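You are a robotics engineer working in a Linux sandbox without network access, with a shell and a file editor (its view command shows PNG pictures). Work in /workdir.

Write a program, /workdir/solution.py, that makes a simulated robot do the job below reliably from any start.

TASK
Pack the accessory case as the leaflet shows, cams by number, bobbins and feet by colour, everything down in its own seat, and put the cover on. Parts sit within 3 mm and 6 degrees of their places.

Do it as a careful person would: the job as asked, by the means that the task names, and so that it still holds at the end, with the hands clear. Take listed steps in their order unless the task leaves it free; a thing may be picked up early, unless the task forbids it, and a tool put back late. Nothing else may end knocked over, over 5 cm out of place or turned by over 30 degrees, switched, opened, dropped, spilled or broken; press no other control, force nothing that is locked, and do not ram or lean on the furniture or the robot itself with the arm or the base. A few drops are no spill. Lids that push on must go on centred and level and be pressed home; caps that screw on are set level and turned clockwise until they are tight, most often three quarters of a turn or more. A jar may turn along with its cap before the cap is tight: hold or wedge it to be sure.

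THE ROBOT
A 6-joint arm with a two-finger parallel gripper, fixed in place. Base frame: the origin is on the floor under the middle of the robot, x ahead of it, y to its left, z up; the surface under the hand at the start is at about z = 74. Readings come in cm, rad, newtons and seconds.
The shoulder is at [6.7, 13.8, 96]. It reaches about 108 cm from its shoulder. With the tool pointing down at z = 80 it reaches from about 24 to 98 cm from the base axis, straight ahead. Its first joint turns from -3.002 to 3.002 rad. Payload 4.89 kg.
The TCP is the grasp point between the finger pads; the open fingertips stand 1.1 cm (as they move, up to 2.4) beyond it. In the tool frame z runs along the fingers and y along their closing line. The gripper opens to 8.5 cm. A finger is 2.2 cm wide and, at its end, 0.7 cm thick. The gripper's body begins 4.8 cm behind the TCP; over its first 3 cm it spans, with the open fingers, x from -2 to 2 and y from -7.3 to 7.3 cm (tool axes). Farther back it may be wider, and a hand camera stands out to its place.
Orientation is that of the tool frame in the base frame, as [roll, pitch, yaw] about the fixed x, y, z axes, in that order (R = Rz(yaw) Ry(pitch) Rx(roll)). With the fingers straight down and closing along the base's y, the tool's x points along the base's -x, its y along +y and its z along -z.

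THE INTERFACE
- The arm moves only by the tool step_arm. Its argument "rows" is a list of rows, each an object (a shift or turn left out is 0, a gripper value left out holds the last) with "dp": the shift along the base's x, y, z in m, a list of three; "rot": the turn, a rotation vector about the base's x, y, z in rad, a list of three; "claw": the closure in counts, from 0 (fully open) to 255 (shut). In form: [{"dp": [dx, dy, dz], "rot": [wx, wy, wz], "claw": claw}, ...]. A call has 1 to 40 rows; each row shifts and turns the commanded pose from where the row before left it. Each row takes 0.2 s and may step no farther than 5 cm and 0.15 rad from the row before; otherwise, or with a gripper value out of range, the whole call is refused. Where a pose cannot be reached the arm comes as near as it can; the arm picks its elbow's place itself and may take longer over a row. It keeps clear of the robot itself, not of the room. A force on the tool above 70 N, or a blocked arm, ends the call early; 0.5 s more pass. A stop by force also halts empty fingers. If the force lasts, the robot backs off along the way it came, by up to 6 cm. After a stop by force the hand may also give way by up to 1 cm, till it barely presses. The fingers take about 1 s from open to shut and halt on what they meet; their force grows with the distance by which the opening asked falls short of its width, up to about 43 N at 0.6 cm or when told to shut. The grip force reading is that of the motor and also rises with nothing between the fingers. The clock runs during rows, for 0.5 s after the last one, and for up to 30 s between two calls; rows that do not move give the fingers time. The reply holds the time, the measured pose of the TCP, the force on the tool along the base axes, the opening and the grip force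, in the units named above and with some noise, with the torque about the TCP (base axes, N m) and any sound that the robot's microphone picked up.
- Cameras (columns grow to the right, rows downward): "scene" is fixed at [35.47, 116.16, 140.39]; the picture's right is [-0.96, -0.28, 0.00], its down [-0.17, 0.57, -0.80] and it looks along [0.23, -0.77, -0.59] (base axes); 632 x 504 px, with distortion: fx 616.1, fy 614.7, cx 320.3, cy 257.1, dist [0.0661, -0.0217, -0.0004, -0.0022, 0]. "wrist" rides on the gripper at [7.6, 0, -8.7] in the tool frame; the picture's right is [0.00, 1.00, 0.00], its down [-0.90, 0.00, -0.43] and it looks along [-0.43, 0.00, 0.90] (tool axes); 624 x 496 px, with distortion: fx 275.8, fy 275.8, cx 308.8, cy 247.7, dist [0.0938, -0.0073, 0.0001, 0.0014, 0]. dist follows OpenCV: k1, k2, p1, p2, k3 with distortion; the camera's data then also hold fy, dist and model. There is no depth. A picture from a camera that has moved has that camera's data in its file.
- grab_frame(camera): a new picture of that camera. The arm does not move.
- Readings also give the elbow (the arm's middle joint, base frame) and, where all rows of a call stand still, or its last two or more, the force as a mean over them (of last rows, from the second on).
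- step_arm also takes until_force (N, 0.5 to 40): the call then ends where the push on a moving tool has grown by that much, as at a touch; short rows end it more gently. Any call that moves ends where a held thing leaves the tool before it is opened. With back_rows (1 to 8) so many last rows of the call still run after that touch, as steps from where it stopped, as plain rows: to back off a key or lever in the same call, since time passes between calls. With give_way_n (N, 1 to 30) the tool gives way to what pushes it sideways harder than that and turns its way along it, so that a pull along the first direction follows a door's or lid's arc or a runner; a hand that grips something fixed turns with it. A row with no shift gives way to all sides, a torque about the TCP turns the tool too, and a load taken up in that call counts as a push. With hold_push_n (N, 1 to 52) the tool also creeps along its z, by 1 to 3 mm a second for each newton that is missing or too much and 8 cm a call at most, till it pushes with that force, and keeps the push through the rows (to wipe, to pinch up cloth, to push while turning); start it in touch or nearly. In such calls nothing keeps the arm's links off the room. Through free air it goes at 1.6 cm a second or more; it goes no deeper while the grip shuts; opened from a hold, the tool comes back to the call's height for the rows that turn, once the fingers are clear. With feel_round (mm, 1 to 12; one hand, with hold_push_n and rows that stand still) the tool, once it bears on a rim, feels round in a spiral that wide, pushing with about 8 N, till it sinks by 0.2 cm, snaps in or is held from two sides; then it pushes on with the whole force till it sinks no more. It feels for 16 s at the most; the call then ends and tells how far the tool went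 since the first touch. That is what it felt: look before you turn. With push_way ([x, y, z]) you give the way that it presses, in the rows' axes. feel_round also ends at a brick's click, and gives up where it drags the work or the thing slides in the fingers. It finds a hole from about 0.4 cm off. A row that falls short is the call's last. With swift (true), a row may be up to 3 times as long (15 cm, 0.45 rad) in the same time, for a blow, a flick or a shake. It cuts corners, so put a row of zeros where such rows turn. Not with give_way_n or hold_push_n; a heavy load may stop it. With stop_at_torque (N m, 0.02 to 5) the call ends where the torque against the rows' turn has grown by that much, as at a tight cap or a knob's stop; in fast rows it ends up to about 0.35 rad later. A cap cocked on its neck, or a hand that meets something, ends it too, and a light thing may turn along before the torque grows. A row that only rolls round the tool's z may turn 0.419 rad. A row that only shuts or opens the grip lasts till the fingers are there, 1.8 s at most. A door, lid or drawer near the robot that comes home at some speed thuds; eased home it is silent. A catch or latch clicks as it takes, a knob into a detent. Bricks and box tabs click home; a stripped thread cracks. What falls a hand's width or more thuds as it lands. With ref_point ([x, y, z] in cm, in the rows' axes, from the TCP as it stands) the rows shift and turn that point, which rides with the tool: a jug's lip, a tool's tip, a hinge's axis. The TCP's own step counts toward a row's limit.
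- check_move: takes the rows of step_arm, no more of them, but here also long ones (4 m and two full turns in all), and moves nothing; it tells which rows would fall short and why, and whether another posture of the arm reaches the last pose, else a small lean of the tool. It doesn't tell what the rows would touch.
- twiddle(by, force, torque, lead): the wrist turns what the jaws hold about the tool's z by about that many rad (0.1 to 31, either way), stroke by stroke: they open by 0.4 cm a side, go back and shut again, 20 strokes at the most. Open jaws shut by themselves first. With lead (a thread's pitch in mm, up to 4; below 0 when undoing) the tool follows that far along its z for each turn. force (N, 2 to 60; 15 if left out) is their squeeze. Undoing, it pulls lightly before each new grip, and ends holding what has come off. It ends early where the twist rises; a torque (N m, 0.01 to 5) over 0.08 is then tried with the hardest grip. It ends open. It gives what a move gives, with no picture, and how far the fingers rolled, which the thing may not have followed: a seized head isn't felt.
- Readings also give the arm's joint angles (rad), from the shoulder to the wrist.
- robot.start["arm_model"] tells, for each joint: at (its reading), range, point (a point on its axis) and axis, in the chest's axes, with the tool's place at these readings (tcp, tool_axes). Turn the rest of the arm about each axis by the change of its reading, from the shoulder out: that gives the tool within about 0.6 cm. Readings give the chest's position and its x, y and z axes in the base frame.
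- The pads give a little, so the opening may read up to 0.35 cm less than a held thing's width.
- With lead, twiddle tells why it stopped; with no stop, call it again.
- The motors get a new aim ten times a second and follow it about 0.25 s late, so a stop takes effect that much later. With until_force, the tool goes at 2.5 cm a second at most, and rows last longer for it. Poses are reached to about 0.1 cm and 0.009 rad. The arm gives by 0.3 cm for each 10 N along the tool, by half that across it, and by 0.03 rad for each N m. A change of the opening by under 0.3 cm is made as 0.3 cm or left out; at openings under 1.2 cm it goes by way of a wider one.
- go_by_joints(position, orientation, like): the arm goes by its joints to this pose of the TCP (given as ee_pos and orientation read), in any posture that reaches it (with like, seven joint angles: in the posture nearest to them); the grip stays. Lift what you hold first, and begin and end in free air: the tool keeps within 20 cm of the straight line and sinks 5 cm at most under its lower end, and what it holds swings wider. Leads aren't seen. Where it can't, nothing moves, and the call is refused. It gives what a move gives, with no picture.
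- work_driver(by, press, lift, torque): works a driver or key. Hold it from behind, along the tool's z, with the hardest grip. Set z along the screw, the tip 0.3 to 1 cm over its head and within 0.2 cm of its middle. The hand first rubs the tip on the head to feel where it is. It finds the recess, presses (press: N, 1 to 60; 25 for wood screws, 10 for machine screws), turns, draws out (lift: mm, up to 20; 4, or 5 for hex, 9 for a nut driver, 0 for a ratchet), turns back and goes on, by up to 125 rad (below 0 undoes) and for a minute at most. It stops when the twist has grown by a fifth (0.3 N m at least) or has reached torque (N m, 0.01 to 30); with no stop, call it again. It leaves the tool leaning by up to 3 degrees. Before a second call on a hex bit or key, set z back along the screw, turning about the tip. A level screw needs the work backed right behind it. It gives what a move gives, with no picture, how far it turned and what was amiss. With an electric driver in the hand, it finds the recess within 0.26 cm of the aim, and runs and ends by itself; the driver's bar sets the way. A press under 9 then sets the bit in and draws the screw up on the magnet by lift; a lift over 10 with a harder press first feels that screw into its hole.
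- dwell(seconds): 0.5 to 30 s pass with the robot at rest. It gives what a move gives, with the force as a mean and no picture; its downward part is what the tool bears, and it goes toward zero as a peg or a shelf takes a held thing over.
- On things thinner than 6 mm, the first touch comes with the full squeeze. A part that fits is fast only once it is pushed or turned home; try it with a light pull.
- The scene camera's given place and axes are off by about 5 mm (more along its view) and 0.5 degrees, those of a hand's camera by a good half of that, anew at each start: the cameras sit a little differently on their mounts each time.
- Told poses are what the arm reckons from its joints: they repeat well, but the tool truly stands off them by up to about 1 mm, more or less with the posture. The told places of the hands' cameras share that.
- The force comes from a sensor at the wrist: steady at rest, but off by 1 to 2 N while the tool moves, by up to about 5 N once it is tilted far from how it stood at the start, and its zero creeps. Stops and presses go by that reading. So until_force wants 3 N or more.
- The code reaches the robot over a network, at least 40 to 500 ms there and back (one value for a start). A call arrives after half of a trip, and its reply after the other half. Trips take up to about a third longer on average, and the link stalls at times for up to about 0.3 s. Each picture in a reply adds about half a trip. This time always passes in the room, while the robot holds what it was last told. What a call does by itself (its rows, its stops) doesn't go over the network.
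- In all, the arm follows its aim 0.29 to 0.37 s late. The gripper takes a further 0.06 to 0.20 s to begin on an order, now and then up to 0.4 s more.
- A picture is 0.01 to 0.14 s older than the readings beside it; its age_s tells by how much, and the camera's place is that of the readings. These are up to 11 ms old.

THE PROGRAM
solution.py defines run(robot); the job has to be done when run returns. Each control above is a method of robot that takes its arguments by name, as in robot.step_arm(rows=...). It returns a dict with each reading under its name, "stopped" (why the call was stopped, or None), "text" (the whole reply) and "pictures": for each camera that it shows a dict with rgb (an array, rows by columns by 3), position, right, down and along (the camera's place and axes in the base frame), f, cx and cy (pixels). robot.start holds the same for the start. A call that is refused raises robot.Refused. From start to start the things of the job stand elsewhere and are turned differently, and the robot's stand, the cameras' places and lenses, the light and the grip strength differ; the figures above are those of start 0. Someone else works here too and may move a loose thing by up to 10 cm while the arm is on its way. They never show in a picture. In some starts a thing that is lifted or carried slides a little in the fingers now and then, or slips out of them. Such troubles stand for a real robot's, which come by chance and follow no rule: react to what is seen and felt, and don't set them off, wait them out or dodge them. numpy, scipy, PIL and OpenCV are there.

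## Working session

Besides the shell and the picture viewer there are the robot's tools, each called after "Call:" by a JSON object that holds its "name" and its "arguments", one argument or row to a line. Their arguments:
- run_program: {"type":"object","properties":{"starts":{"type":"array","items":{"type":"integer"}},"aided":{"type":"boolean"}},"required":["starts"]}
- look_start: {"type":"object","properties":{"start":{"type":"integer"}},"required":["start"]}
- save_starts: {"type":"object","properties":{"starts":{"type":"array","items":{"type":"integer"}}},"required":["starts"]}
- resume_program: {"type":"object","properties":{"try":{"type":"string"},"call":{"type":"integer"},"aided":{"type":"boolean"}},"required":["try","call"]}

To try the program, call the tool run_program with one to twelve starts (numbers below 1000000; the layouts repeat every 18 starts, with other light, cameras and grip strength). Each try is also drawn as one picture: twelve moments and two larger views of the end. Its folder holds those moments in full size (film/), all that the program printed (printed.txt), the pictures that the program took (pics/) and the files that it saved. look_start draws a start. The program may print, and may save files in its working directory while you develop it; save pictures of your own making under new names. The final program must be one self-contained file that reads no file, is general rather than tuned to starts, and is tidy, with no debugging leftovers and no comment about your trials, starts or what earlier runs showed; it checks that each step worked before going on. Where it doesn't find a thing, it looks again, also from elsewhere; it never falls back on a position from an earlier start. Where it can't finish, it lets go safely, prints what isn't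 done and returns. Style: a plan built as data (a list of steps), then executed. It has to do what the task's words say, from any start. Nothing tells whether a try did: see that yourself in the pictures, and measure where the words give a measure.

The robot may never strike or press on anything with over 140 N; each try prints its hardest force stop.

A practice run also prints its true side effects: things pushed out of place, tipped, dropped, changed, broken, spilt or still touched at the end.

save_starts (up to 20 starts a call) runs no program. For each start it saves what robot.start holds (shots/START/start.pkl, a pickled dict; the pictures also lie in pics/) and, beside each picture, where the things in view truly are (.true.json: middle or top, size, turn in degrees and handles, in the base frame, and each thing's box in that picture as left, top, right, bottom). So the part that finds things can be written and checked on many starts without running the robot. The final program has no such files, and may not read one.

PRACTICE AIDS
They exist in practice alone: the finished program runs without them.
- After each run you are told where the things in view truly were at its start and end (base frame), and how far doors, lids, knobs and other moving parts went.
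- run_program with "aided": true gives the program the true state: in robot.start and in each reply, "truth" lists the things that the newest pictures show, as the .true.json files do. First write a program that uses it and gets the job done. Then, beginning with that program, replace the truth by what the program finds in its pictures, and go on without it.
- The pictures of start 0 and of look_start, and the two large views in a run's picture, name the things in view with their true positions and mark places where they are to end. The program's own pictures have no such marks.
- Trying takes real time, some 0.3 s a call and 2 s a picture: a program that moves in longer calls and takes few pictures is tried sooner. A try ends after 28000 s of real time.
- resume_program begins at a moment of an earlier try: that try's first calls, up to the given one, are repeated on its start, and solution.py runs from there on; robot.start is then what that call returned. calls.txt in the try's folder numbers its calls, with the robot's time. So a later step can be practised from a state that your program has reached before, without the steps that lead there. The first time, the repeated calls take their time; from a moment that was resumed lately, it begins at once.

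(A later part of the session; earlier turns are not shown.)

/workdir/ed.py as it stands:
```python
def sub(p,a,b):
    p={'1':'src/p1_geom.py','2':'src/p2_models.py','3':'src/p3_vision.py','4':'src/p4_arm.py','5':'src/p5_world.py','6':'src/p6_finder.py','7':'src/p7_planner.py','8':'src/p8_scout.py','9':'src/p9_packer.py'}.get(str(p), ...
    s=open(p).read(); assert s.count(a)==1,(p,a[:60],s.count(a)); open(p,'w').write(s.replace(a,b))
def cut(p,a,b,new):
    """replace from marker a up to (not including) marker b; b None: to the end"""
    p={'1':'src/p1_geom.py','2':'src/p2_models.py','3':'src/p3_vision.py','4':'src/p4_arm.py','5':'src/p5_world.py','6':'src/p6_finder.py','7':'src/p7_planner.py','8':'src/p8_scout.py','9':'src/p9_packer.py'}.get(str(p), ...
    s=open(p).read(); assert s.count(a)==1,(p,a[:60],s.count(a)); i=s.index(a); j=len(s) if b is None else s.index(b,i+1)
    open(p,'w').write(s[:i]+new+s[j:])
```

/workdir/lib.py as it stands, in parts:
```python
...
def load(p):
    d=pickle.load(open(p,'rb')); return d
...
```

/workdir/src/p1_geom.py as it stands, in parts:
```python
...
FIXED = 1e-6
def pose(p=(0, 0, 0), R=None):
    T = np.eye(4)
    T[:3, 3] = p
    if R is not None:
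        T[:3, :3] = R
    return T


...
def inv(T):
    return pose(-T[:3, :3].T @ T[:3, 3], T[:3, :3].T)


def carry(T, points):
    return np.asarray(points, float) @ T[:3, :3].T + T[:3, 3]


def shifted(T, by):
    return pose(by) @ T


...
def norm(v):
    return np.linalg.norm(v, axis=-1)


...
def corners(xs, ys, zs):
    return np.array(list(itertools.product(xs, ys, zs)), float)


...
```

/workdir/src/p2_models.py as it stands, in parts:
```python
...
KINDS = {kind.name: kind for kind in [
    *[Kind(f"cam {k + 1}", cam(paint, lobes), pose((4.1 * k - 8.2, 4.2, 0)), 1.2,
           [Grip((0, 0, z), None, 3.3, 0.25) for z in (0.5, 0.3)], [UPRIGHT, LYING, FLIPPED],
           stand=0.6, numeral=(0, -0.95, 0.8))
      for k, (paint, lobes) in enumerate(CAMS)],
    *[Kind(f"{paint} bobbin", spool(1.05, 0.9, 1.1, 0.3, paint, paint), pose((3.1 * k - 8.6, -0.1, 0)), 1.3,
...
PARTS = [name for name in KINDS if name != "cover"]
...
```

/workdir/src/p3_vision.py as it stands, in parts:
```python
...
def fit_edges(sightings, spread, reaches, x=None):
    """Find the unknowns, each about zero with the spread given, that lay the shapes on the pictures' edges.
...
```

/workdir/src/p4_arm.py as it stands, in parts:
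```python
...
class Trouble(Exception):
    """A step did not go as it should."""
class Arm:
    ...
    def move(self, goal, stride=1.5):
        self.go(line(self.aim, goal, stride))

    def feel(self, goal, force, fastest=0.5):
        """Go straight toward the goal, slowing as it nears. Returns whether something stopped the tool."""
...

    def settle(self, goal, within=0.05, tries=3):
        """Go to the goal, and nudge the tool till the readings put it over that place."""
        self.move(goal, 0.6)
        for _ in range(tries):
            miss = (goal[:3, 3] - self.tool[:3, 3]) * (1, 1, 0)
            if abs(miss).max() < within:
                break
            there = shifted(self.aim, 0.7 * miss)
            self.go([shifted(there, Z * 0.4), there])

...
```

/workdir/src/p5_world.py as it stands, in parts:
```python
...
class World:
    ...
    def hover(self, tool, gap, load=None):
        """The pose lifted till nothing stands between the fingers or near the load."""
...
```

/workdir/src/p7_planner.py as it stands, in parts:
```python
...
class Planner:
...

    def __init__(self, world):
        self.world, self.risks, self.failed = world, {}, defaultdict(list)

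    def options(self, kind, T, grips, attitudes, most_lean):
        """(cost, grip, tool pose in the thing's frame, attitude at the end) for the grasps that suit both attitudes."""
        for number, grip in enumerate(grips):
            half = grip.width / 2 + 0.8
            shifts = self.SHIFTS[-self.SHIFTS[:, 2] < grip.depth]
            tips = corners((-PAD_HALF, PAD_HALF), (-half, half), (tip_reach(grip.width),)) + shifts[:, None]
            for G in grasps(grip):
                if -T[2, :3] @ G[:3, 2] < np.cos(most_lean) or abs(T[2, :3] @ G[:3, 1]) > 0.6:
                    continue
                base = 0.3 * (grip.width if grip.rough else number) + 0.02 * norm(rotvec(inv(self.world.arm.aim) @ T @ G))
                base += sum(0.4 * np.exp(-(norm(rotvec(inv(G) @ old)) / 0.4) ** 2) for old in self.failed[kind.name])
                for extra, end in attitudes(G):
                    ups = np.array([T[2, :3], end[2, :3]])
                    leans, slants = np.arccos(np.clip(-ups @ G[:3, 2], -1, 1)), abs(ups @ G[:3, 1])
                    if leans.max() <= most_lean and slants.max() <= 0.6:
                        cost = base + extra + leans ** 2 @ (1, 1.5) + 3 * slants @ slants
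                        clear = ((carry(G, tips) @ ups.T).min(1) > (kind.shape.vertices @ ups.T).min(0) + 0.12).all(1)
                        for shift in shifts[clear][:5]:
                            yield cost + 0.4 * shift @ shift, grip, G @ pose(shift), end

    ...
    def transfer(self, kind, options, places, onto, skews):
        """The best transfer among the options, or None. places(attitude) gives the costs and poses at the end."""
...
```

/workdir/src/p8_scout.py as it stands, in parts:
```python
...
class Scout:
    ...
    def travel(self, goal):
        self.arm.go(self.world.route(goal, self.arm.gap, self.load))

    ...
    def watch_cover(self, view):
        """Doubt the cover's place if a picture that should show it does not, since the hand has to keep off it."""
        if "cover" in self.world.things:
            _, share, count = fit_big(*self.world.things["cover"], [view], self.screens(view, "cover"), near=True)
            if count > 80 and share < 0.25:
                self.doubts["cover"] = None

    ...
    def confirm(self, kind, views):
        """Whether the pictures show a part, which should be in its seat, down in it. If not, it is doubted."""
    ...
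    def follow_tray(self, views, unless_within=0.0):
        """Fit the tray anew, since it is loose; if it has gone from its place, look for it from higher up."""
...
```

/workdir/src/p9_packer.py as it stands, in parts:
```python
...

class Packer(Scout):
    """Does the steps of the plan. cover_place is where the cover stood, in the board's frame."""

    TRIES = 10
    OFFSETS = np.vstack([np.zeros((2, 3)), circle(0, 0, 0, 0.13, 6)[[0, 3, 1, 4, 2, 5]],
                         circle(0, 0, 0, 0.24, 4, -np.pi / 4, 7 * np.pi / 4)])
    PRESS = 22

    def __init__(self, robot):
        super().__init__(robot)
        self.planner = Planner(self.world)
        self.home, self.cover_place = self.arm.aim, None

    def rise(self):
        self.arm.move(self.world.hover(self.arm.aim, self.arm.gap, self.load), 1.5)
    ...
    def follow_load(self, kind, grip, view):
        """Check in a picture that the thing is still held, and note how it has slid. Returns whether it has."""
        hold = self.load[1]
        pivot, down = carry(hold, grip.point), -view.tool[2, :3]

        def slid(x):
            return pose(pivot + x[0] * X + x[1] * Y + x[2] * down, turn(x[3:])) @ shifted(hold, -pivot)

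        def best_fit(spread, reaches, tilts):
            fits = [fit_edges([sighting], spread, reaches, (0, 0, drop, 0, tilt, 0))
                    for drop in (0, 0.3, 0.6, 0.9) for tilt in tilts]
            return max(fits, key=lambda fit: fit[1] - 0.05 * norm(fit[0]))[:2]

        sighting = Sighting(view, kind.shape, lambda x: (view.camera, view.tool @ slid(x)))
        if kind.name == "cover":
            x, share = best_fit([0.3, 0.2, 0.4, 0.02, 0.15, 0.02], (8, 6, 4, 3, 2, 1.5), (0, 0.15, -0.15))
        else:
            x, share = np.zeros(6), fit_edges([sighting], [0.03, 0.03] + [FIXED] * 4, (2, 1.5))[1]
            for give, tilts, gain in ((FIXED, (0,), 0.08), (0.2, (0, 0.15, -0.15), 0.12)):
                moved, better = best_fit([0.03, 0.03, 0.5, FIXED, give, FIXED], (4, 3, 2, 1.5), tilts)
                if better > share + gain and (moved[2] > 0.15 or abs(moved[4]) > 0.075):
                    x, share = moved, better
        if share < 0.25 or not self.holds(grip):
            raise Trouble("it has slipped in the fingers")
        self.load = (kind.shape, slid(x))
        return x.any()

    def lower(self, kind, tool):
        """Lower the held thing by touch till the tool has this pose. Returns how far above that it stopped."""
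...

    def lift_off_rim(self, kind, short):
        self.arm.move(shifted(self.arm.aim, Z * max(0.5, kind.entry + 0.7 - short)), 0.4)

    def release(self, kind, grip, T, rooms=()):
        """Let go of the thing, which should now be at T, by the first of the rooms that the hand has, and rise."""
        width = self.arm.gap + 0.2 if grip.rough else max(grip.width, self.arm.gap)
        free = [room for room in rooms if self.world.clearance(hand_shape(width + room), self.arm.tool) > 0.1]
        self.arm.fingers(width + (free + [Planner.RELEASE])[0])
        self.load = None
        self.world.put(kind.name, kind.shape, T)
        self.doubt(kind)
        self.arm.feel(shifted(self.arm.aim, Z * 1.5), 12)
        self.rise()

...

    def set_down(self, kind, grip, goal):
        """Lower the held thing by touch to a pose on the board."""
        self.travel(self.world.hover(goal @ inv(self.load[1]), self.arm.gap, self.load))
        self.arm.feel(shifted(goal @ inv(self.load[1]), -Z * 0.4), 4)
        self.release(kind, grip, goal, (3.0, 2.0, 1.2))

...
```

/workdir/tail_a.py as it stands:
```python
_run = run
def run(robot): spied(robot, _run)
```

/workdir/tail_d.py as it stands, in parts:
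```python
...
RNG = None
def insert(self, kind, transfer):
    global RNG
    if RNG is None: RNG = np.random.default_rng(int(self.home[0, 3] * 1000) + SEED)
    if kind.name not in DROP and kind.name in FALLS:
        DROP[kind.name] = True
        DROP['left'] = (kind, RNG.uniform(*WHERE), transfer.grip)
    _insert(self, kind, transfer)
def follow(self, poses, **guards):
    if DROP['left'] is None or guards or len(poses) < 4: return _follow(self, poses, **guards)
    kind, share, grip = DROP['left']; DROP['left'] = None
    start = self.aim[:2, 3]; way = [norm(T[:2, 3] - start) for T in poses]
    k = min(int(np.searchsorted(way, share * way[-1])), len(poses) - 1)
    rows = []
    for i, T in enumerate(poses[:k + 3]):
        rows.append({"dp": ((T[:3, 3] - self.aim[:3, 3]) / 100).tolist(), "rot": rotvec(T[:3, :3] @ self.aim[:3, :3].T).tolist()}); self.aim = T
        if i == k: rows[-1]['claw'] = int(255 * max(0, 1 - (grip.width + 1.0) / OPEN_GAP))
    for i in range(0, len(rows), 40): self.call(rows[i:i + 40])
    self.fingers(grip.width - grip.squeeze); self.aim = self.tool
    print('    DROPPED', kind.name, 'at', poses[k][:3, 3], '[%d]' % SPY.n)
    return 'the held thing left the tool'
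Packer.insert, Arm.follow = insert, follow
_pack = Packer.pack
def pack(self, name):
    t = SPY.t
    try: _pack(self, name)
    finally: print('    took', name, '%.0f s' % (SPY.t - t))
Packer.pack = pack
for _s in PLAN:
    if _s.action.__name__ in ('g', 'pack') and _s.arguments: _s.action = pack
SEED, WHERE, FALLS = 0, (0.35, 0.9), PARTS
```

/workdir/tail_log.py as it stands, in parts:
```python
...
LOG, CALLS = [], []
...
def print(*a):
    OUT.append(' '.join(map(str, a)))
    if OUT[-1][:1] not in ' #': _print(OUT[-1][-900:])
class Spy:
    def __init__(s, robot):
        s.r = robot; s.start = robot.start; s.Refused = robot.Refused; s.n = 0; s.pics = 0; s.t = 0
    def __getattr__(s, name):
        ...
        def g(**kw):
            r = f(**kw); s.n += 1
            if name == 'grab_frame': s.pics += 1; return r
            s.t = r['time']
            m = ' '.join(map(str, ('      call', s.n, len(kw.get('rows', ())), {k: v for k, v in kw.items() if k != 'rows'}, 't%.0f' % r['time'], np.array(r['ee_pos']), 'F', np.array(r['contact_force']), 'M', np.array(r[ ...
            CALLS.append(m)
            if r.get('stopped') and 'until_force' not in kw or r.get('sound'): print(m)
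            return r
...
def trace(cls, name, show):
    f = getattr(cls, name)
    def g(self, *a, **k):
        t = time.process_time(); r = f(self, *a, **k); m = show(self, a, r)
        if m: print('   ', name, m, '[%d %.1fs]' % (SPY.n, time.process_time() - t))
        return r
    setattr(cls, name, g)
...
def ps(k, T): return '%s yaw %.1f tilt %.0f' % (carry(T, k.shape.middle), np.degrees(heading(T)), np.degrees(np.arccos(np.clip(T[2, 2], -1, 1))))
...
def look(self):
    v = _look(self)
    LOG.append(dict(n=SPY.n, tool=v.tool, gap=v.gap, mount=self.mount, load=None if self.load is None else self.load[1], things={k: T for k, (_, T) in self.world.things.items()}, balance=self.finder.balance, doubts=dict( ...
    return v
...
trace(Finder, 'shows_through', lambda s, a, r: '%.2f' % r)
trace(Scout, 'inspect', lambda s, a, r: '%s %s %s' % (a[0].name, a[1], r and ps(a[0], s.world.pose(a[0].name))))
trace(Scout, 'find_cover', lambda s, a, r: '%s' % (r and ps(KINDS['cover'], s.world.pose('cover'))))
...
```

```bash
cd /workdir && python - <<'EOF'
from ed import *
sub(9,'''class Packer(Scout):''','''def next_offset(misses, spread):
    """The sideways offset that most likely finds a narrow opening, given those at which a thing stood on its rim."""
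    grid = corners(*[np.linspace(-3, 3, 25) * spread] * 2, (0,))
    chance = np.exp(-norm(grid) / spread)
    for miss in misses:
        chance *= 1 - 0.85 * np.exp(-(abs(grid - miss)[:, :2].max(1) / spread) ** 4)
    return grid[(np.exp(-(abs(grid[:, None] - grid).max(-1) / spread) ** 4) @ chance).argmax()]


class Packer(Scout):''')
cut(9,'    TRIES = 10','    def __init__','''    TRIES = 10
    PRESS = 22

''')
cut(9,'    def lift_off_rim','    def release','''    def probe(self, kind, goal, misses):
        """Lower the held thing to its goal. If it comes to stand on a rim, note where, and lift it off again.

        Returns how far above the goal it stopped, and whether that is inside the seat.
        """
        offset = next_offset(misses, 0.07 if kind.entry < 0.5 else 0.11)
        short = self.lower(kind, shifted(goal @ inv(self.load[1]), offset))
        inside = short < np.clip(kind.entry - 0.5, 0.2, 1.0)
        if not inside:
            misses.append(carry(self.arm.tool @ self.load[1], kind.shape.middle) - carry(goal, kind.shape.middle))
            self.arm.move(shifted(self.arm.aim, Z * max(0.5, kind.entry + 0.7 - short)), 0.4)
        return short, inside

''')
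cut(9,'    def insert','    def set_down','''    def insert(self, kind, transfer):
        """Put the held part into its seat."""
        goal, has_slid, misses = self.world.pose("tray") @ transfer.goal, False, []
        for _ in range(14):
            if norm((goal @ inv(self.load[1]) - self.arm.aim)[:2, 3]) > 1.5:
                self.travel(self.world.hover(goal @ inv(self.load[1]), self.arm.gap, self.load))
            view = self.look()
            if self.follow_load(kind, transfer.grip, view):
                has_slid, misses = True, []
            self.follow_tray([view], unless_within=0.12 if misses else 0)
            goal = self.world.pose("tray") @ transfer.goal
            if norm((goal @ inv(self.load[1]) - self.arm.aim)[:2, 3]) <= 1.5:
                short, inside = self.probe(kind, goal, misses)
                if inside:
                    break
        else:
            raise Trouble("it does not go into its seat")
        self.release(kind, transfer.grip, goal)
        view = self.look()
        self.watch_cover(view)
        self.follow_tray([view])
        if short < 0.13 and not has_slid:
            self.confirm(kind, [view])

    def cap(self, kind, transfer):
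        """Put the held cover on and press it home."""
        goal, misses = self.world.pose("tray") @ transfer.goal, []
        self.travel(self.world.hover(goal @ inv(self.load[1]), self.arm.gap, self.load))
        for _ in range(8):
            self.follow_load(kind, transfer.grip, self.look())
            short, inside = self.probe(kind, goal, misses)
            if inside:
                self.arm.feel(shifted(self.arm.aim, -Z * 1.3), self.PRESS, 0.12)
                return self.release(kind, transfer.grip, goal)
            if short > kind.entry + 1.0:
                break
        raise Trouble("it does not go onto the tray")

''')
sub(9,'''            x, share = np.zeros(6), fit_edges([sighting], [0.03, 0.03] + [FIXED] * 4, (2, 1.5))[1]
            for give, tilts, gain in ((FIXED, (0,), 0.08), (0.2, (0, 0.15, -0.15), 0.12)):
''','''            x = np.zeros(6)
            _, share, count = fit_edges([sighting], [0.03, 0.03] + [FIXED] * 4, (2, 1.5))
            for give, tilts, gain in ((FIXED, (0,), 0.08), (0.2, (0, 0.15, -0.15), 0.12 if count > 70 else 0.25)):
''')
sub(4,"within=0.05, tries=3","within=0.04, tries=4")
sub(7,'''                base += sum(0.4''','''                base -= 0.1 * (kind.shape.middle - grip.point) @ G[:3, 0] * (grip.axis is not None)
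                base += sum(0.4''')
EOF
grep -n "base = 0.3" -A3 src/p7_planner.py; python - <<'EOF'
exec(open('/workdir/dev.py').read())
m=[]
for i in range(14):
    t=time.time(); o=next_offset(m,.07); m.append(o); print(o[:2],end=' ')
print(time.time()-t)
EOF
python t_plan.py 0 2 3 9 | cut -c1-130
```

```text
61:                base = 0.3 * (grip.width if grip.rough else number) + 0.02 * norm(rotvec(inv(self.world.arm.aim) @ T @ G))
62-                base -= 0.1 * (kind.shape.middle - grip.point) @ G[:3, 0] * (grip.axis is not None)
63-                base += sum(0.4 * np.exp(-(norm(rotvec(inv(G) @ old)) / 0.4) ** 2) for old in self.failed[kind.name])
64-                for extra, end in attitudes(G):
[0. 0.] [-0.05 -0.04] [0.07 0.04] [-0.05  0.09] [ 0.05 -0.09] [-0.07 -0.12] [0.05 0.14] [-0.14  0.02] [ 0.14 -0.02] [ 0.09 -0.14] [-0.11  0.14] [0.14 0.11] [-0.16 -0.09] [-0.02 -0.16] 0.01782369613647461
layout 0
    grey foot     tray    tilt   0>  0 lean  0/ 0 room 0.12/0.85 open +1.40 yaw  -87/-180 [0.   0.   1.88] w0.9 0.1s
    cover         tray    tilt   0>  0 lean 15/15 room 0.77/1.95 open +1.40 yaw  -90/ -90 [0.   0.   1.28] w1.6 0.2s
layout 2
    brass foot    tray    tilt   0>  0 lean  0/ 0 room 0.12/0.85 open +1.40 yaw  133/-180 [0.   0.   1.88] w0.9 0.1s
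    white foot    tray    tilt   0>  0 lean 30/30 room 0.32/0.29 open +0.65 yaw -143/ -90 [-0.3   0.    2.08] w0.8 0.4s
layout 3
    grey foot     tray    tilt   0>  0 lean 15/15 room 0.21/0.69 open +1.40 yaw  144/  90 [-0.3   0.    2.08] w0.8 0.2s
    brush         tray    tilt   0>  0 lean 15/15 room 0.40/0.20 open +1.40 yaw -124/  90 [-0.    0.    2.33] w1.0 0.3s
    cover         tray    tilt   0>  0 lean 30/30 room 0.65/1.82 open +1.40 yaw  -90/ -90 [0.   0.   1.28] w1.6 0.4s
layout 9
    grey foot     tray    tilt   0>  0 lean 30/30 room 0.32/0.20 open +0.65 yaw -144/-180 [0.   0.   1.73] w0.9 0.3s
    white foot    tray    tilt   0>  0 lean  0/ 0 room 0.12/0.78 open +1.40 yaw  171/-180 [0.   0.   1.88] w0.9 0.1s
```

```bash
cd /workdir && python - <<'EOF'
from ed import *
sub(7," * (grip.axis is not None)\n","\n")
sub('tail_log.py',"            if name == 'grab_frame': s.pics += 1; return r\n","            if name == 'grab_frame': s.pics += 1; s.truth = r.get('truth') or []; return r\n")
sub('tail_log.py',"s.pics = 0; s.t = 0","s.pics = 0; s.t = 0; s.truth = []")
sub('tail_log.py',"doubts=dict(self.doubts)))","doubts=dict(self.doubts), truth=SPY.truth))")
sub('tail_log.py',"trace(Scout, 'inspect', lambda s, a, r: '%s %s %s' % (a[0].name, a[1], r and ps(a[0], s.world.pose(a[0].name))))",
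'''TRUE = {'grey foot': 'zigzag foot', 'brass foot': 'roller foot', 'white foot': 'glide foot', 'brush': 'race brush', 'reel': 'waxed thread reel', 'oiler': 'oiler', 'needle tube': 'needle tube', 'cover': 'accessory case cover'}
def truly(name, near):
    label = TRUE.get(name, 'stitch cam' if 'cam' in name else 'wound bobbin')
    found = sorted([t for e in LOG[-2:] for t in e['truth'] if t['name'] == label], key=lambda t: norm(np.array(t['centre']) - near))
    return '' if not found else ' TRUE %s y%.0f t%.0f' % (found[0]['centre'], found[0]['yaw'], found[0]['tilt'])
trace(Scout, 'inspect', lambda s, a, r: '%s %s %s%s%s' % (a[0].name, a[1], r and ps(a[0], s.world.pose(a[0].name)), ' VAGUE' * (a[0].name in s.vague), truly(a[0].name, s.world.pose(a[0].name)[:3, 3] if r else a[1])))
def _checked(s, a, r):
    return ' | '.join(n[:3] + n[-1] + truly(n, s.world.pose('tray')[:3, 3] + s.world.pose('tray')[:3, :3] @ KINDS[n].seat[:3, 3])[5:] for n in PARTS)
trace(Packer, 'check_parts', _checked)''')
EOF
./mk tail_log.py tail_z.py tail_d.py tail_a.py
```

```text
(no output)
```

Call:
{"name": "run_program", "arguments": {
  "starts": [5,9],
  "aided": true
}}

```text
start 5: the program ran to its end; ended at 3429 s after 1457 calls; force stops 0; side effects: none; picture: runs/023_start5/film.png
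truly, at the start (base frame, cm): stitch cam middle [71.0, 15.5, 76.2], turned -90.0 degrees; stitch cam middle [64.5, 22.5, 76.2], turned -90.0 degrees; stitch cam middle [64.5, 8.5, 76.2], turned -90.0 degrees; stitch cam middle [58.0, 15.5, 76.2], turned -90.0 degrees; stitch cam middle [71.0, 22.5, 76.2], turned -90.0 degrees; wound bobbin middle [58.0, 8.5, 76.2], turned -90.0 degrees; wound bobbin middle [58.0, 22.5, 76.2], turned -90.0 degrees; wound bobbin middle [71.0, 8.5, 76.2], turned -90.0 degrees; wound bobbin middle [64.5, 15.5, 76.2], turned -90.0 degrees; zigzag foot middle [51.6, 53.9, 75.2], turned -70.0 degrees; roller foot middle [56.2, 69.4, 76.4], turned 89.0 degrees; glide foot middle [50.1, 34.6, 75.2], turned 41.0 degrees; waxed thread reel middle [78.7, 25.6, 77.3], turned 113.0 degrees; oiler middle [82.3, 7.1, 77.8], turned 159.0 degrees; needle tube middle [83.0, 12.5, 77.7], turned -154.0 degrees; race brush middle [57.5, 59.2, 75.9], turned 24.0 degrees
truly, at the end (base frame, cm): stitch cam middle [68.7, 47.2, 77.2], turned -90.0 degrees; stitch cam middle [68.7, 43.1, 77.2], turned -91.0 degrees; stitch cam middle [68.7, 39.0, 77.2], turned -90.0 degrees; stitch cam middle [68.7, 34.9, 77.2], turned -90.0 degrees; stitch cam middle [68.7, 30.8, 77.2], turned -90.0 degrees; wound bobbin middle [64.4, 47.6, 77.3], turned -117.0 degrees; wound bobbin middle [64.4, 44.5, 77.3], turned -16.0 degrees; wound bobbin middle [64.4, 41.4, 77.3], turned -105.0 degrees; wound bobbin middle [64.4, 38.3, 77.3], turned 59.0 degrees; zigzag foot middle [60.3, 47.6, 78.0], turned -90.0 degrees; roller foot middle [76.9, 12.1, 76.4], turned -76.0 degrees; glide foot middle [60.2, 41.0, 78.0], turned -87.0 degrees; waxed thread reel middle [64.5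, 34.6, 78.9], turned 76.0 degrees; oiler middle [64.4, 30.5, 79.4], turned 172.0 degrees; needle tube middle [60.3, 37.7, 79.3], turned -152.0 degrees; race brush middle [60.2, 32.4, 77.5], turned -90.0 degrees
cam 1: the held thing left the tool
cam 2: the held thing left the tool
cam 3: the held thing left the tool
cam 4: the held thing left the tool
cam 5: the held thing left the tool
black bobbin: the held thing left the tool
pink bobbin: the held thing left the tool
teal bobbin: the held thing left the tool
orange bobbin: the held thing left the tool
grey foot: the held thing left the tool
brass foot: the held thing left the tool
brass foot: it is not where it was
Could not pack the brass foot: it would not go to its seat
white foot: the held thing left the tool
brush: the held thing left the tool
reel: the held thing left the tool
needle tube: the held thing left the tool
oiler: the held thing left the tool
Could not check the parts: not in its seat: brass foot
Not done: brass foot, cover
calls 1457 pics 323 cpu 232

start 9: the program ran to its end; ended at 3195 s after 1450 calls; force stops 0; side effects: none; picture: runs/023_start9/film.png
truly, at the start (base frame, cm): stitch cam middle [76.0, 5.5, 76.2], turned -90.0 degrees; stitch cam middle [69.5, 12.5, 76.2], turned -90.0 degrees; stitch cam middle [69.5, -1.5, 76.2], turned -90.0 degrees; stitch cam middle [63.0, 5.5, 76.2], turned -90.0 degrees; stitch cam middle [76.0, 12.5, 76.2], turned -90.0 degrees; wound bobbin middle [63.0, -1.5, 76.2], turned -90.0 degrees; wound bobbin middle [63.0, 12.5, 76.2], turned -90.0 degrees; wound bobbin middle [76.0, -1.5, 76.2], turned -90.0 degrees; wound bobbin middle [69.5, 5.5, 76.2], turned -90.0 degrees; zigzag foot middle [66.4, 50.1, 76.4],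 turned -54.0 degrees; roller foot middle [63.5, 57.4, 76.4], turned -90.0 degrees; glide foot middle [57.5, 34.5, 75.2], turned -99.0 degrees; waxed thread reel middle [87.3, 19.4, 77.3], turned -126.0 degrees; oiler middle [89.8, -2.0, 77.8], turned -14.0 degrees; needle tube middle [85.2, 5.6, 77.7], turned -92.0 degrees; race brush middle [63.5, 63.2, 75.9], turned 56.0 degrees
truly, at the end (base frame, cm): accessory case cover middle [69.5, 29.0, 80.8], turned -90.0 degrees; accessory case base middle [69.5, 29.0, 77.7], turned -90.0 degrees; blue shorts middle [69.6, -24.5, 77.1], its own corners (two of the hem, then the upper outer ends) [[68.4, -30.3, 74.5], [68.8, -19.2, 74.5], [71.6, -20.6, 77.3], [73.7, -20.6, 74.5]], the middle of its top edge [67.6, -15.3, 77.8], 25% lying open; accessory case board middle [75.0, 29.0, 75.2], turned -90.0 degrees
cam 1: the held thing left the tool
cam 2: the held thing left the tool
cam 2: the fingers did not get it
Could not pack the cam 2: it would not go to its seat
cam 3: the held thing left the tool
cam 4: the held thing left the tool
cam 5: the held thing left the tool
black bobbin: the held thing left the tool
pink bobbin: the held thing left the tool
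teal bobbin: the held thing left the tool
orange bobbin: the held thing left the tool
grey foot: the held thing left the tool
brass foot: the held thing left the tool
white foot: the held thing left the tool
white foot: stopped in row 6: the held thing left the tool; the commanded pose is now the measured one
Could not pack the white foot: it would not go to its seat
brush: the held thing left the tool
reel: the held thing left the tool
needle tube: the held thing left the tool
oiler: the held thing left the tool
cam 2: the fingers did not get it
cam 2: stopped in row 16: the held thing left the tool; the commanded pose is now the measured one
white foot: stopped in row 9: the held thing left the tool; the commanded pose is now the measured one
cover: there is no free way
cover: there is no free way
The case is packed and its cover is on.
calls 1450 pics 319 cpu 188
```

```bash
cd /workdir && wc -l src/*.py tail_*.py && cat mk sec && cat src/p9_packer.py
```

```text
   297 src/p1_geom.py
   274 src/p2_models.py
   200 src/p3_vision.py
   141 src/p4_arm.py
   147 src/p5_world.py
   353 src/p6_finder.py
   169 src/p7_planner.py
   268 src/p8_scout.py
   270 src/p9_packer.py
     2 tail_a.py
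     3 tail_b.py
    12 tail_c.py
    38 tail_d.py
    19 tail_e.py
    88 tail_log.py
    34 tail_z.py
  2315 total
#!/bin/bash
cd /workdir && cat src/p*.py "$@" > solution.py && python -c "import solution" && (python -m pyflakes solution.py 2>/dev/null | head)
#!/bin/bash
# sec RUN FROM TO : a section of a trace
sed -n "/$2/,/$3/p" runs/$1/trace.txt | grep -v 'big tray 0.[5678].*moved \[ *-\?0\.[0 ]' | grep -v shows_through | cut -c1-${W:-160}


# ------------------------------------------------------------------------------------- the packer

def gripped(kind, tool, T, hold):
    """The pose that a thing at T takes when the pads have centred it and turned its faces to theirs."""
    relative = inv(tool) @ T
    middle = carry(relative, kind.shape.middle)
    middle[1] = carry(hold, kind.shape.middle)[1]
    R = turn(Y * rotvec(relative[:3, :3] @ hold[:3, :3].T)[1]) @ hold[:3, :3]
    return tool @ pose(middle - R @ kind.shape.middle, R)


def next_offset(misses, spread):
    """The sideways offset that most likely finds a narrow opening, given those at which a thing stood on its rim."""
    grid = corners(*[np.linspace(-3, 3, 25) * spread] * 2, (0,))
    chance = np.exp(-norm(grid) / spread)
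    for miss in misses:
        chance *= 1 - 0.85 * np.exp(-(abs(grid - miss)[:, :2].max(1) / spread) ** 4)
    return grid[(np.exp(-(abs(grid[:, None] - grid).max(-1) / spread) ** 4) @ chance).argmax()]


class Packer(Scout):
    """Does the steps of the plan. cover_place is where the cover stood, in the board's frame."""

    TRIES = 10
    PRESS = 22

    def __init__(self, robot):
        super().__init__(robot)
        self.planner = Planner(self.world)
        self.home, self.cover_place = self.arm.aim, None

    def rise(self):
        self.arm.move(self.world.hover(self.arm.aim, self.arm.gap, self.load), 1.5)

    def holds(self, grip):
        return self.arm.gap > max(0, grip.width - grip.squeeze) + 0.15

    def hover_over(self, kind, transfer):
        """Bring the open hand over a thing. Returns the thing's pose as a picture from there shows it."""
        T = self.world.pose(kind.name)
        self.arm.fingers(transfer.opening)
        self.travel(self.world.hover(T @ transfer.approach, transfer.opening))
        view = self.look()
        self.watch_cover(view)
        if transfer.grip.rough:
            return T
        seen, share = self.finder.track(kind, [view], T)
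        apart, angle = kind.difference(seen, T)
        if share < Finder.SEEN or apart > 0.6 or angle > 0.25:
            raise Trouble("it is not where it was")
        self.world.put(kind.name, kind.shape, seen)
        return seen

    def grasp(self, kind, transfer, T):
        """Close the fingers on the thing at T. Returns its pose in the tool frame, as a picture shows it."""
        grip, tool = transfer.grip, T @ transfer.approach
        self.arm.move(shifted(tool, Z * (self.arm.aim - tool)[2, 3]))
        self.arm.feel(tool, 6)
        if self.arm.tool[2, 3] - tool[2, 3] > (0.7 if grip.rough else 0.3):
            raise Trouble("the hand met something on its way down")
        self.arm.fingers(grip.width - grip.squeeze)
        hold, got = transfer.hold, self.holds(grip)
        if got and not grip.rough:
            view = self.look()
            held, share = self.finder.track(kind, [view], gripped(kind, view.tool, tool @ hold, hold),
                                            (4, 3, 2, 1.5), FIXED)
            hold, got = inv(view.tool) @ held, share > Finder.LIKELY and abs(self.arm.gap - grip.width + 0.15) < 0.4
        if not got:
            self.arm.fingers(transfer.opening)
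            raise Trouble("the fingers did not get it")
        return hold

    def pick(self, kind, transfer):
        T = self.hover_over(kind, transfer)
        self.load = (kind.shape, self.grasp(kind, transfer, T))
        self.world.drop(kind.name)
        if kind.stand and abs(T[2, 3] - self.world.pose("board")[2, 3] - kind.stand) < 0.1 and T[2, 2] > 0.99:
            self.world.put(f"{kind.name}'s stand", STAND, T)
        self.arm.feel(shifted(self.arm.aim, Z * 1.0), 12)
        if not self.holds(transfer.grip):
            raise Trouble("the fingers did not keep it")

    def follow_load(self, kind, grip, view):
        """Check in a picture that the thing is still held, and note how it has slid. Returns whether it has."""
        hold = self.load[1]
        pivot, down = carry(hold, grip.point), -view.tool[2, :3]

        def slid(x):
            return pose(pivot + x[0] * X + x[1] * Y + x[2] * down, turn(x[3:])) @ shifted(hold, -pivot)

        def best_fit(spread, reaches, tilts):
            fits = [fit_edges([sighting], spread, reaches, (0, 0, drop, 0, tilt, 0))
                    for drop in (0, 0.3, 0.6, 0.9) for tilt in tilts]
            return max(fits, key=lambda fit: fit[1] - 0.05 * norm(fit[0]))[:2]

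        sighting = Sighting(view, kind.shape, lambda x: (view.camera, view.tool @ slid(x)))
        if kind.name == "cover":
            x, share = best_fit([0.3, 0.2, 0.4, 0.02, 0.15, 0.02], (8, 6, 4, 3, 2, 1.5), (0, 0.15, -0.15))
        else:
            x = np.zeros(6)
            _, share, count = fit_edges([sighting], [0.03, 0.03] + [FIXED] * 4, (2, 1.5))
            for give, tilts, gain in ((FIXED, (0,), 0.08), (0.2, (0, 0.15, -0.15), 0.12 if count > 70 else 0.25)):
                moved, better = best_fit([0.03, 0.03, 0.5, FIXED, give, FIXED], (4, 3, 2, 1.5), tilts)
                if better > share + gain and (moved[2] > 0.15 or abs(moved[4]) > 0.075):
                    x, share = moved, better
        if share < 0.25 or not self.holds(grip):
            raise Trouble("it has slipped in the fingers")
        self.load = (kind.shape, slid(x))
        return x.any()

    def lower(self, kind, tool):
        """Lower the held thing by touch till the tool has this pose. Returns how far above that it stopped."""
        above = shifted(tool, Z * (kind.entry + 0.35))
        self.arm.move(shifted(tool, Z * max(kind.entry + 0.35, (self.arm.aim - tool)[2, 3])))
        if not self.arm.feel(above, 6):
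            self.arm.settle(above)
            force, stride = (4.5, 0.07) if kind.entry < 0.5 else (7, 0.15)
            self.arm.feel(shifted(self.arm.aim, -Z * (kind.entry + 0.6)), force, stride)
        return self.arm.tool[2, 3] - tool[2, 3]

    def probe(self, kind, goal, misses):
        """Lower the held thing to its goal. If it comes to stand on a rim, note where, and lift it off again.

        Returns how far above the goal it stopped, and whether that is inside the seat.
        """
        offset = next_offset(misses, 0.07 if kind.entry < 0.5 else 0.11)
        short = self.lower(kind, shifted(goal @ inv(self.load[1]), offset))
        inside = short < np.clip(kind.entry - 0.5, 0.2, 1.0)
        if not inside:
            misses.append(carry(self.arm.tool @ self.load[1], kind.shape.middle) - carry(goal, kind.shape.middle))
            self.arm.move(shifted(self.arm.aim, Z * max(0.5, kind.entry + 0.7 - short)), 0.4)
        return short, inside

    def release(self, kind, grip, T, rooms=()):
        """Let go of the thing, which should now be at T, by the first of the rooms that the hand has, and rise."""
        width = self.arm.gap + 0.2 if grip.rough else max(grip.width, self.arm.gap)
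        free = [room for room in rooms if self.world.clearance(hand_shape(width + room), self.arm.tool) > 0.1]
        self.arm.fingers(width + (free + [Planner.RELEASE])[0])
        self.load = None
        self.world.put(kind.name, kind.shape, T)
        self.doubt(kind)
        self.arm.feel(shifted(self.arm.aim, Z * 1.5), 12)
        self.rise()

    def insert(self, kind, transfer):
        """Put the held part into its seat."""
        goal, has_slid, misses = self.world.pose("tray") @ transfer.goal, False, []
        for _ in range(14):
            if norm((goal @ inv(self.load[1]) - self.arm.aim)[:2, 3]) > 1.5:
                self.travel(self.world.hover(goal @ inv(self.load[1]), self.arm.gap, self.load))
            view = self.look()
            if self.follow_load(kind, transfer.grip, view):
                has_slid, misses = True, []
            self.follow_tray([view], unless_within=0.12 if misses else 0)
            goal = self.world.pose("tray") @ transfer.goal
            if norm((goal @ inv(self.load[1]) - self.arm.aim)[:2, 3]) <= 1.5:
                short, inside = self.probe(kind, goal, misses)
                if inside:
                    break
        else:
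            raise Trouble("it does not go into its seat")
        self.release(kind, transfer.grip, goal)
        view = self.look()
        self.watch_cover(view)
        self.follow_tray([view])
        if short < 0.13 and not has_slid:
            self.confirm(kind, [view])

    def cap(self, kind, transfer):
        """Put the held cover on and press it home."""
        goal, misses = self.world.pose("tray") @ transfer.goal, []
        self.travel(self.world.hover(goal @ inv(self.load[1]), self.arm.gap, self.load))
        for _ in range(8):
            self.follow_load(kind, transfer.grip, self.look())
            short, inside = self.probe(kind, goal, misses)
            if inside:
                self.arm.feel(shifted(self.arm.aim, -Z * 1.3), self.PRESS, 0.12)
                return self.release(kind, transfer.grip, goal)
            if short > kind.entry + 1.0:
                break
        raise Trouble("it does not go onto the tray")

    def set_down(self, kind, grip, goal):
        """Lower the held thing by touch to a pose on the board."""
        self.travel(self.world.hover(goal @ inv(self.load[1]), self.arm.gap, self.load))
        self.arm.feel(shifted(goal @ inv(self.load[1]), -Z * 0.4), 4)
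        self.release(kind, grip, goal, (3.0, 2.0, 1.2))

    def recover(self, kind, grip, origin):
        """After a trouble: set down what is still held, take the hand up, and doubt where the thing is."""
        self.doubt(kind)
        if self.load is not None:
            board, back = self.world.pose("board"), (origin - self.arm.tool[:3, 3])[:2]
            self.doubts[kind.name] = np.r_[self.arm.tool[:2, 3] + unit(back) * min(6, norm(back)), board[2, 3] + 1]
            self.arm.call([{}])
            if self.holds(grip):
                resting = kind.grounded((inv(board) @ self.arm.aim @ self.load[1])[:3, :3])
                for goal in ([self.cover_place] if kind.name == "cover" else
                             [shifted(resting, spot) for spot in self.free_spots(kind)]):
                    if self.load is not None and self.holds(grip):
                        with contextlib.suppress(Trouble):
                            self.set_down(kind, grip, board @ goal)
            if self.load is not None and self.holds(grip):
                self.arm.feel(shifted(self.arm.aim, Z * (board[2, 3] - BOARD_HEIGHT - self.arm.aim[2, 3])), 4)
                self.release(kind, grip, self.arm.tool @ self.load[1])
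            self.load = None
        self.rise()

    def bring(self, kind, transfer):
        """Do one transfer, and find where the thing has ended."""
        origin = self.world.pose(kind.name)[:3, 3]
        try:
            self.pick(kind, transfer)
            if transfer.onto == "board":
                self.set_down(kind, transfer.grip, self.world.pose("board") @ transfer.goal)
            elif kind.name == "cover":
                self.cap(kind, transfer)
            else:
                self.insert(kind, transfer)
        except Trouble as trouble:
            print(f"{kind.name}: {trouble}")
            self.planner.failed[kind.name].append(transfer.approach)
            self.recover(kind, transfer.grip, origin)
        self.seek(kind)

    def pack(self, name):
        """Bring one part to its seat, in as many goes as it takes."""
        kind = KINDS[name]
        self.seek(kind)
        for _ in range(self.TRIES):
            if not self.in_seat(kind):
                self.seek(KINDS["cover"])
                self.bring(kind, self.planner.plan(kind, self.free_spots(kind), name in self.vague))
        if not self.in_seat(kind):
            raise Trouble("it would not go to its seat")

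    def check_parts(self):
        """Look at the packed tray from three sides, and pack anew what is not down in its seat."""
        for rounds_left in (2, 1, 0):
            views = self.look_at_tray(22, [(0.6, 0.5), (2.5, 0.5), (1.57, 0.1)])
            self.follow_tray(views)
            missing = [name for name in PARTS if not self.confirm(KINDS[name], views)]
            if not missing:
                return
            for name in missing * (rounds_left > 0):
                with contextlib.suppress(Trouble):
                    self.pack(name)
        raise Trouble("not in its seat: " + ", ".join(missing))

    def close(self):
        """Put the cover on; after a failed go, put it aside and check the parts again."""
        cover = KINDS["cover"]
        self.seek(cover)
        self.cover_place = inv(self.world.pose("board")) @ self.world.pose("cover")
        for go in range(self.TRIES):
            if self.world.over_tray(self.world.pose("cover")[:3, 3], 6):
                self.bring(cover, self.planner.plan_cover(self.cover_place, "board"))
            else:
                if go > 0:
                    self.check_parts()
                self.bring(cover, self.planner.plan_cover(cover.seat, "tray"))
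            if self.in_seat(cover):
                return
        raise Trouble("it would not go on")

    def withdraw(self):
        """Take the hand back up to where it began."""
        self.travel(self.home)
```

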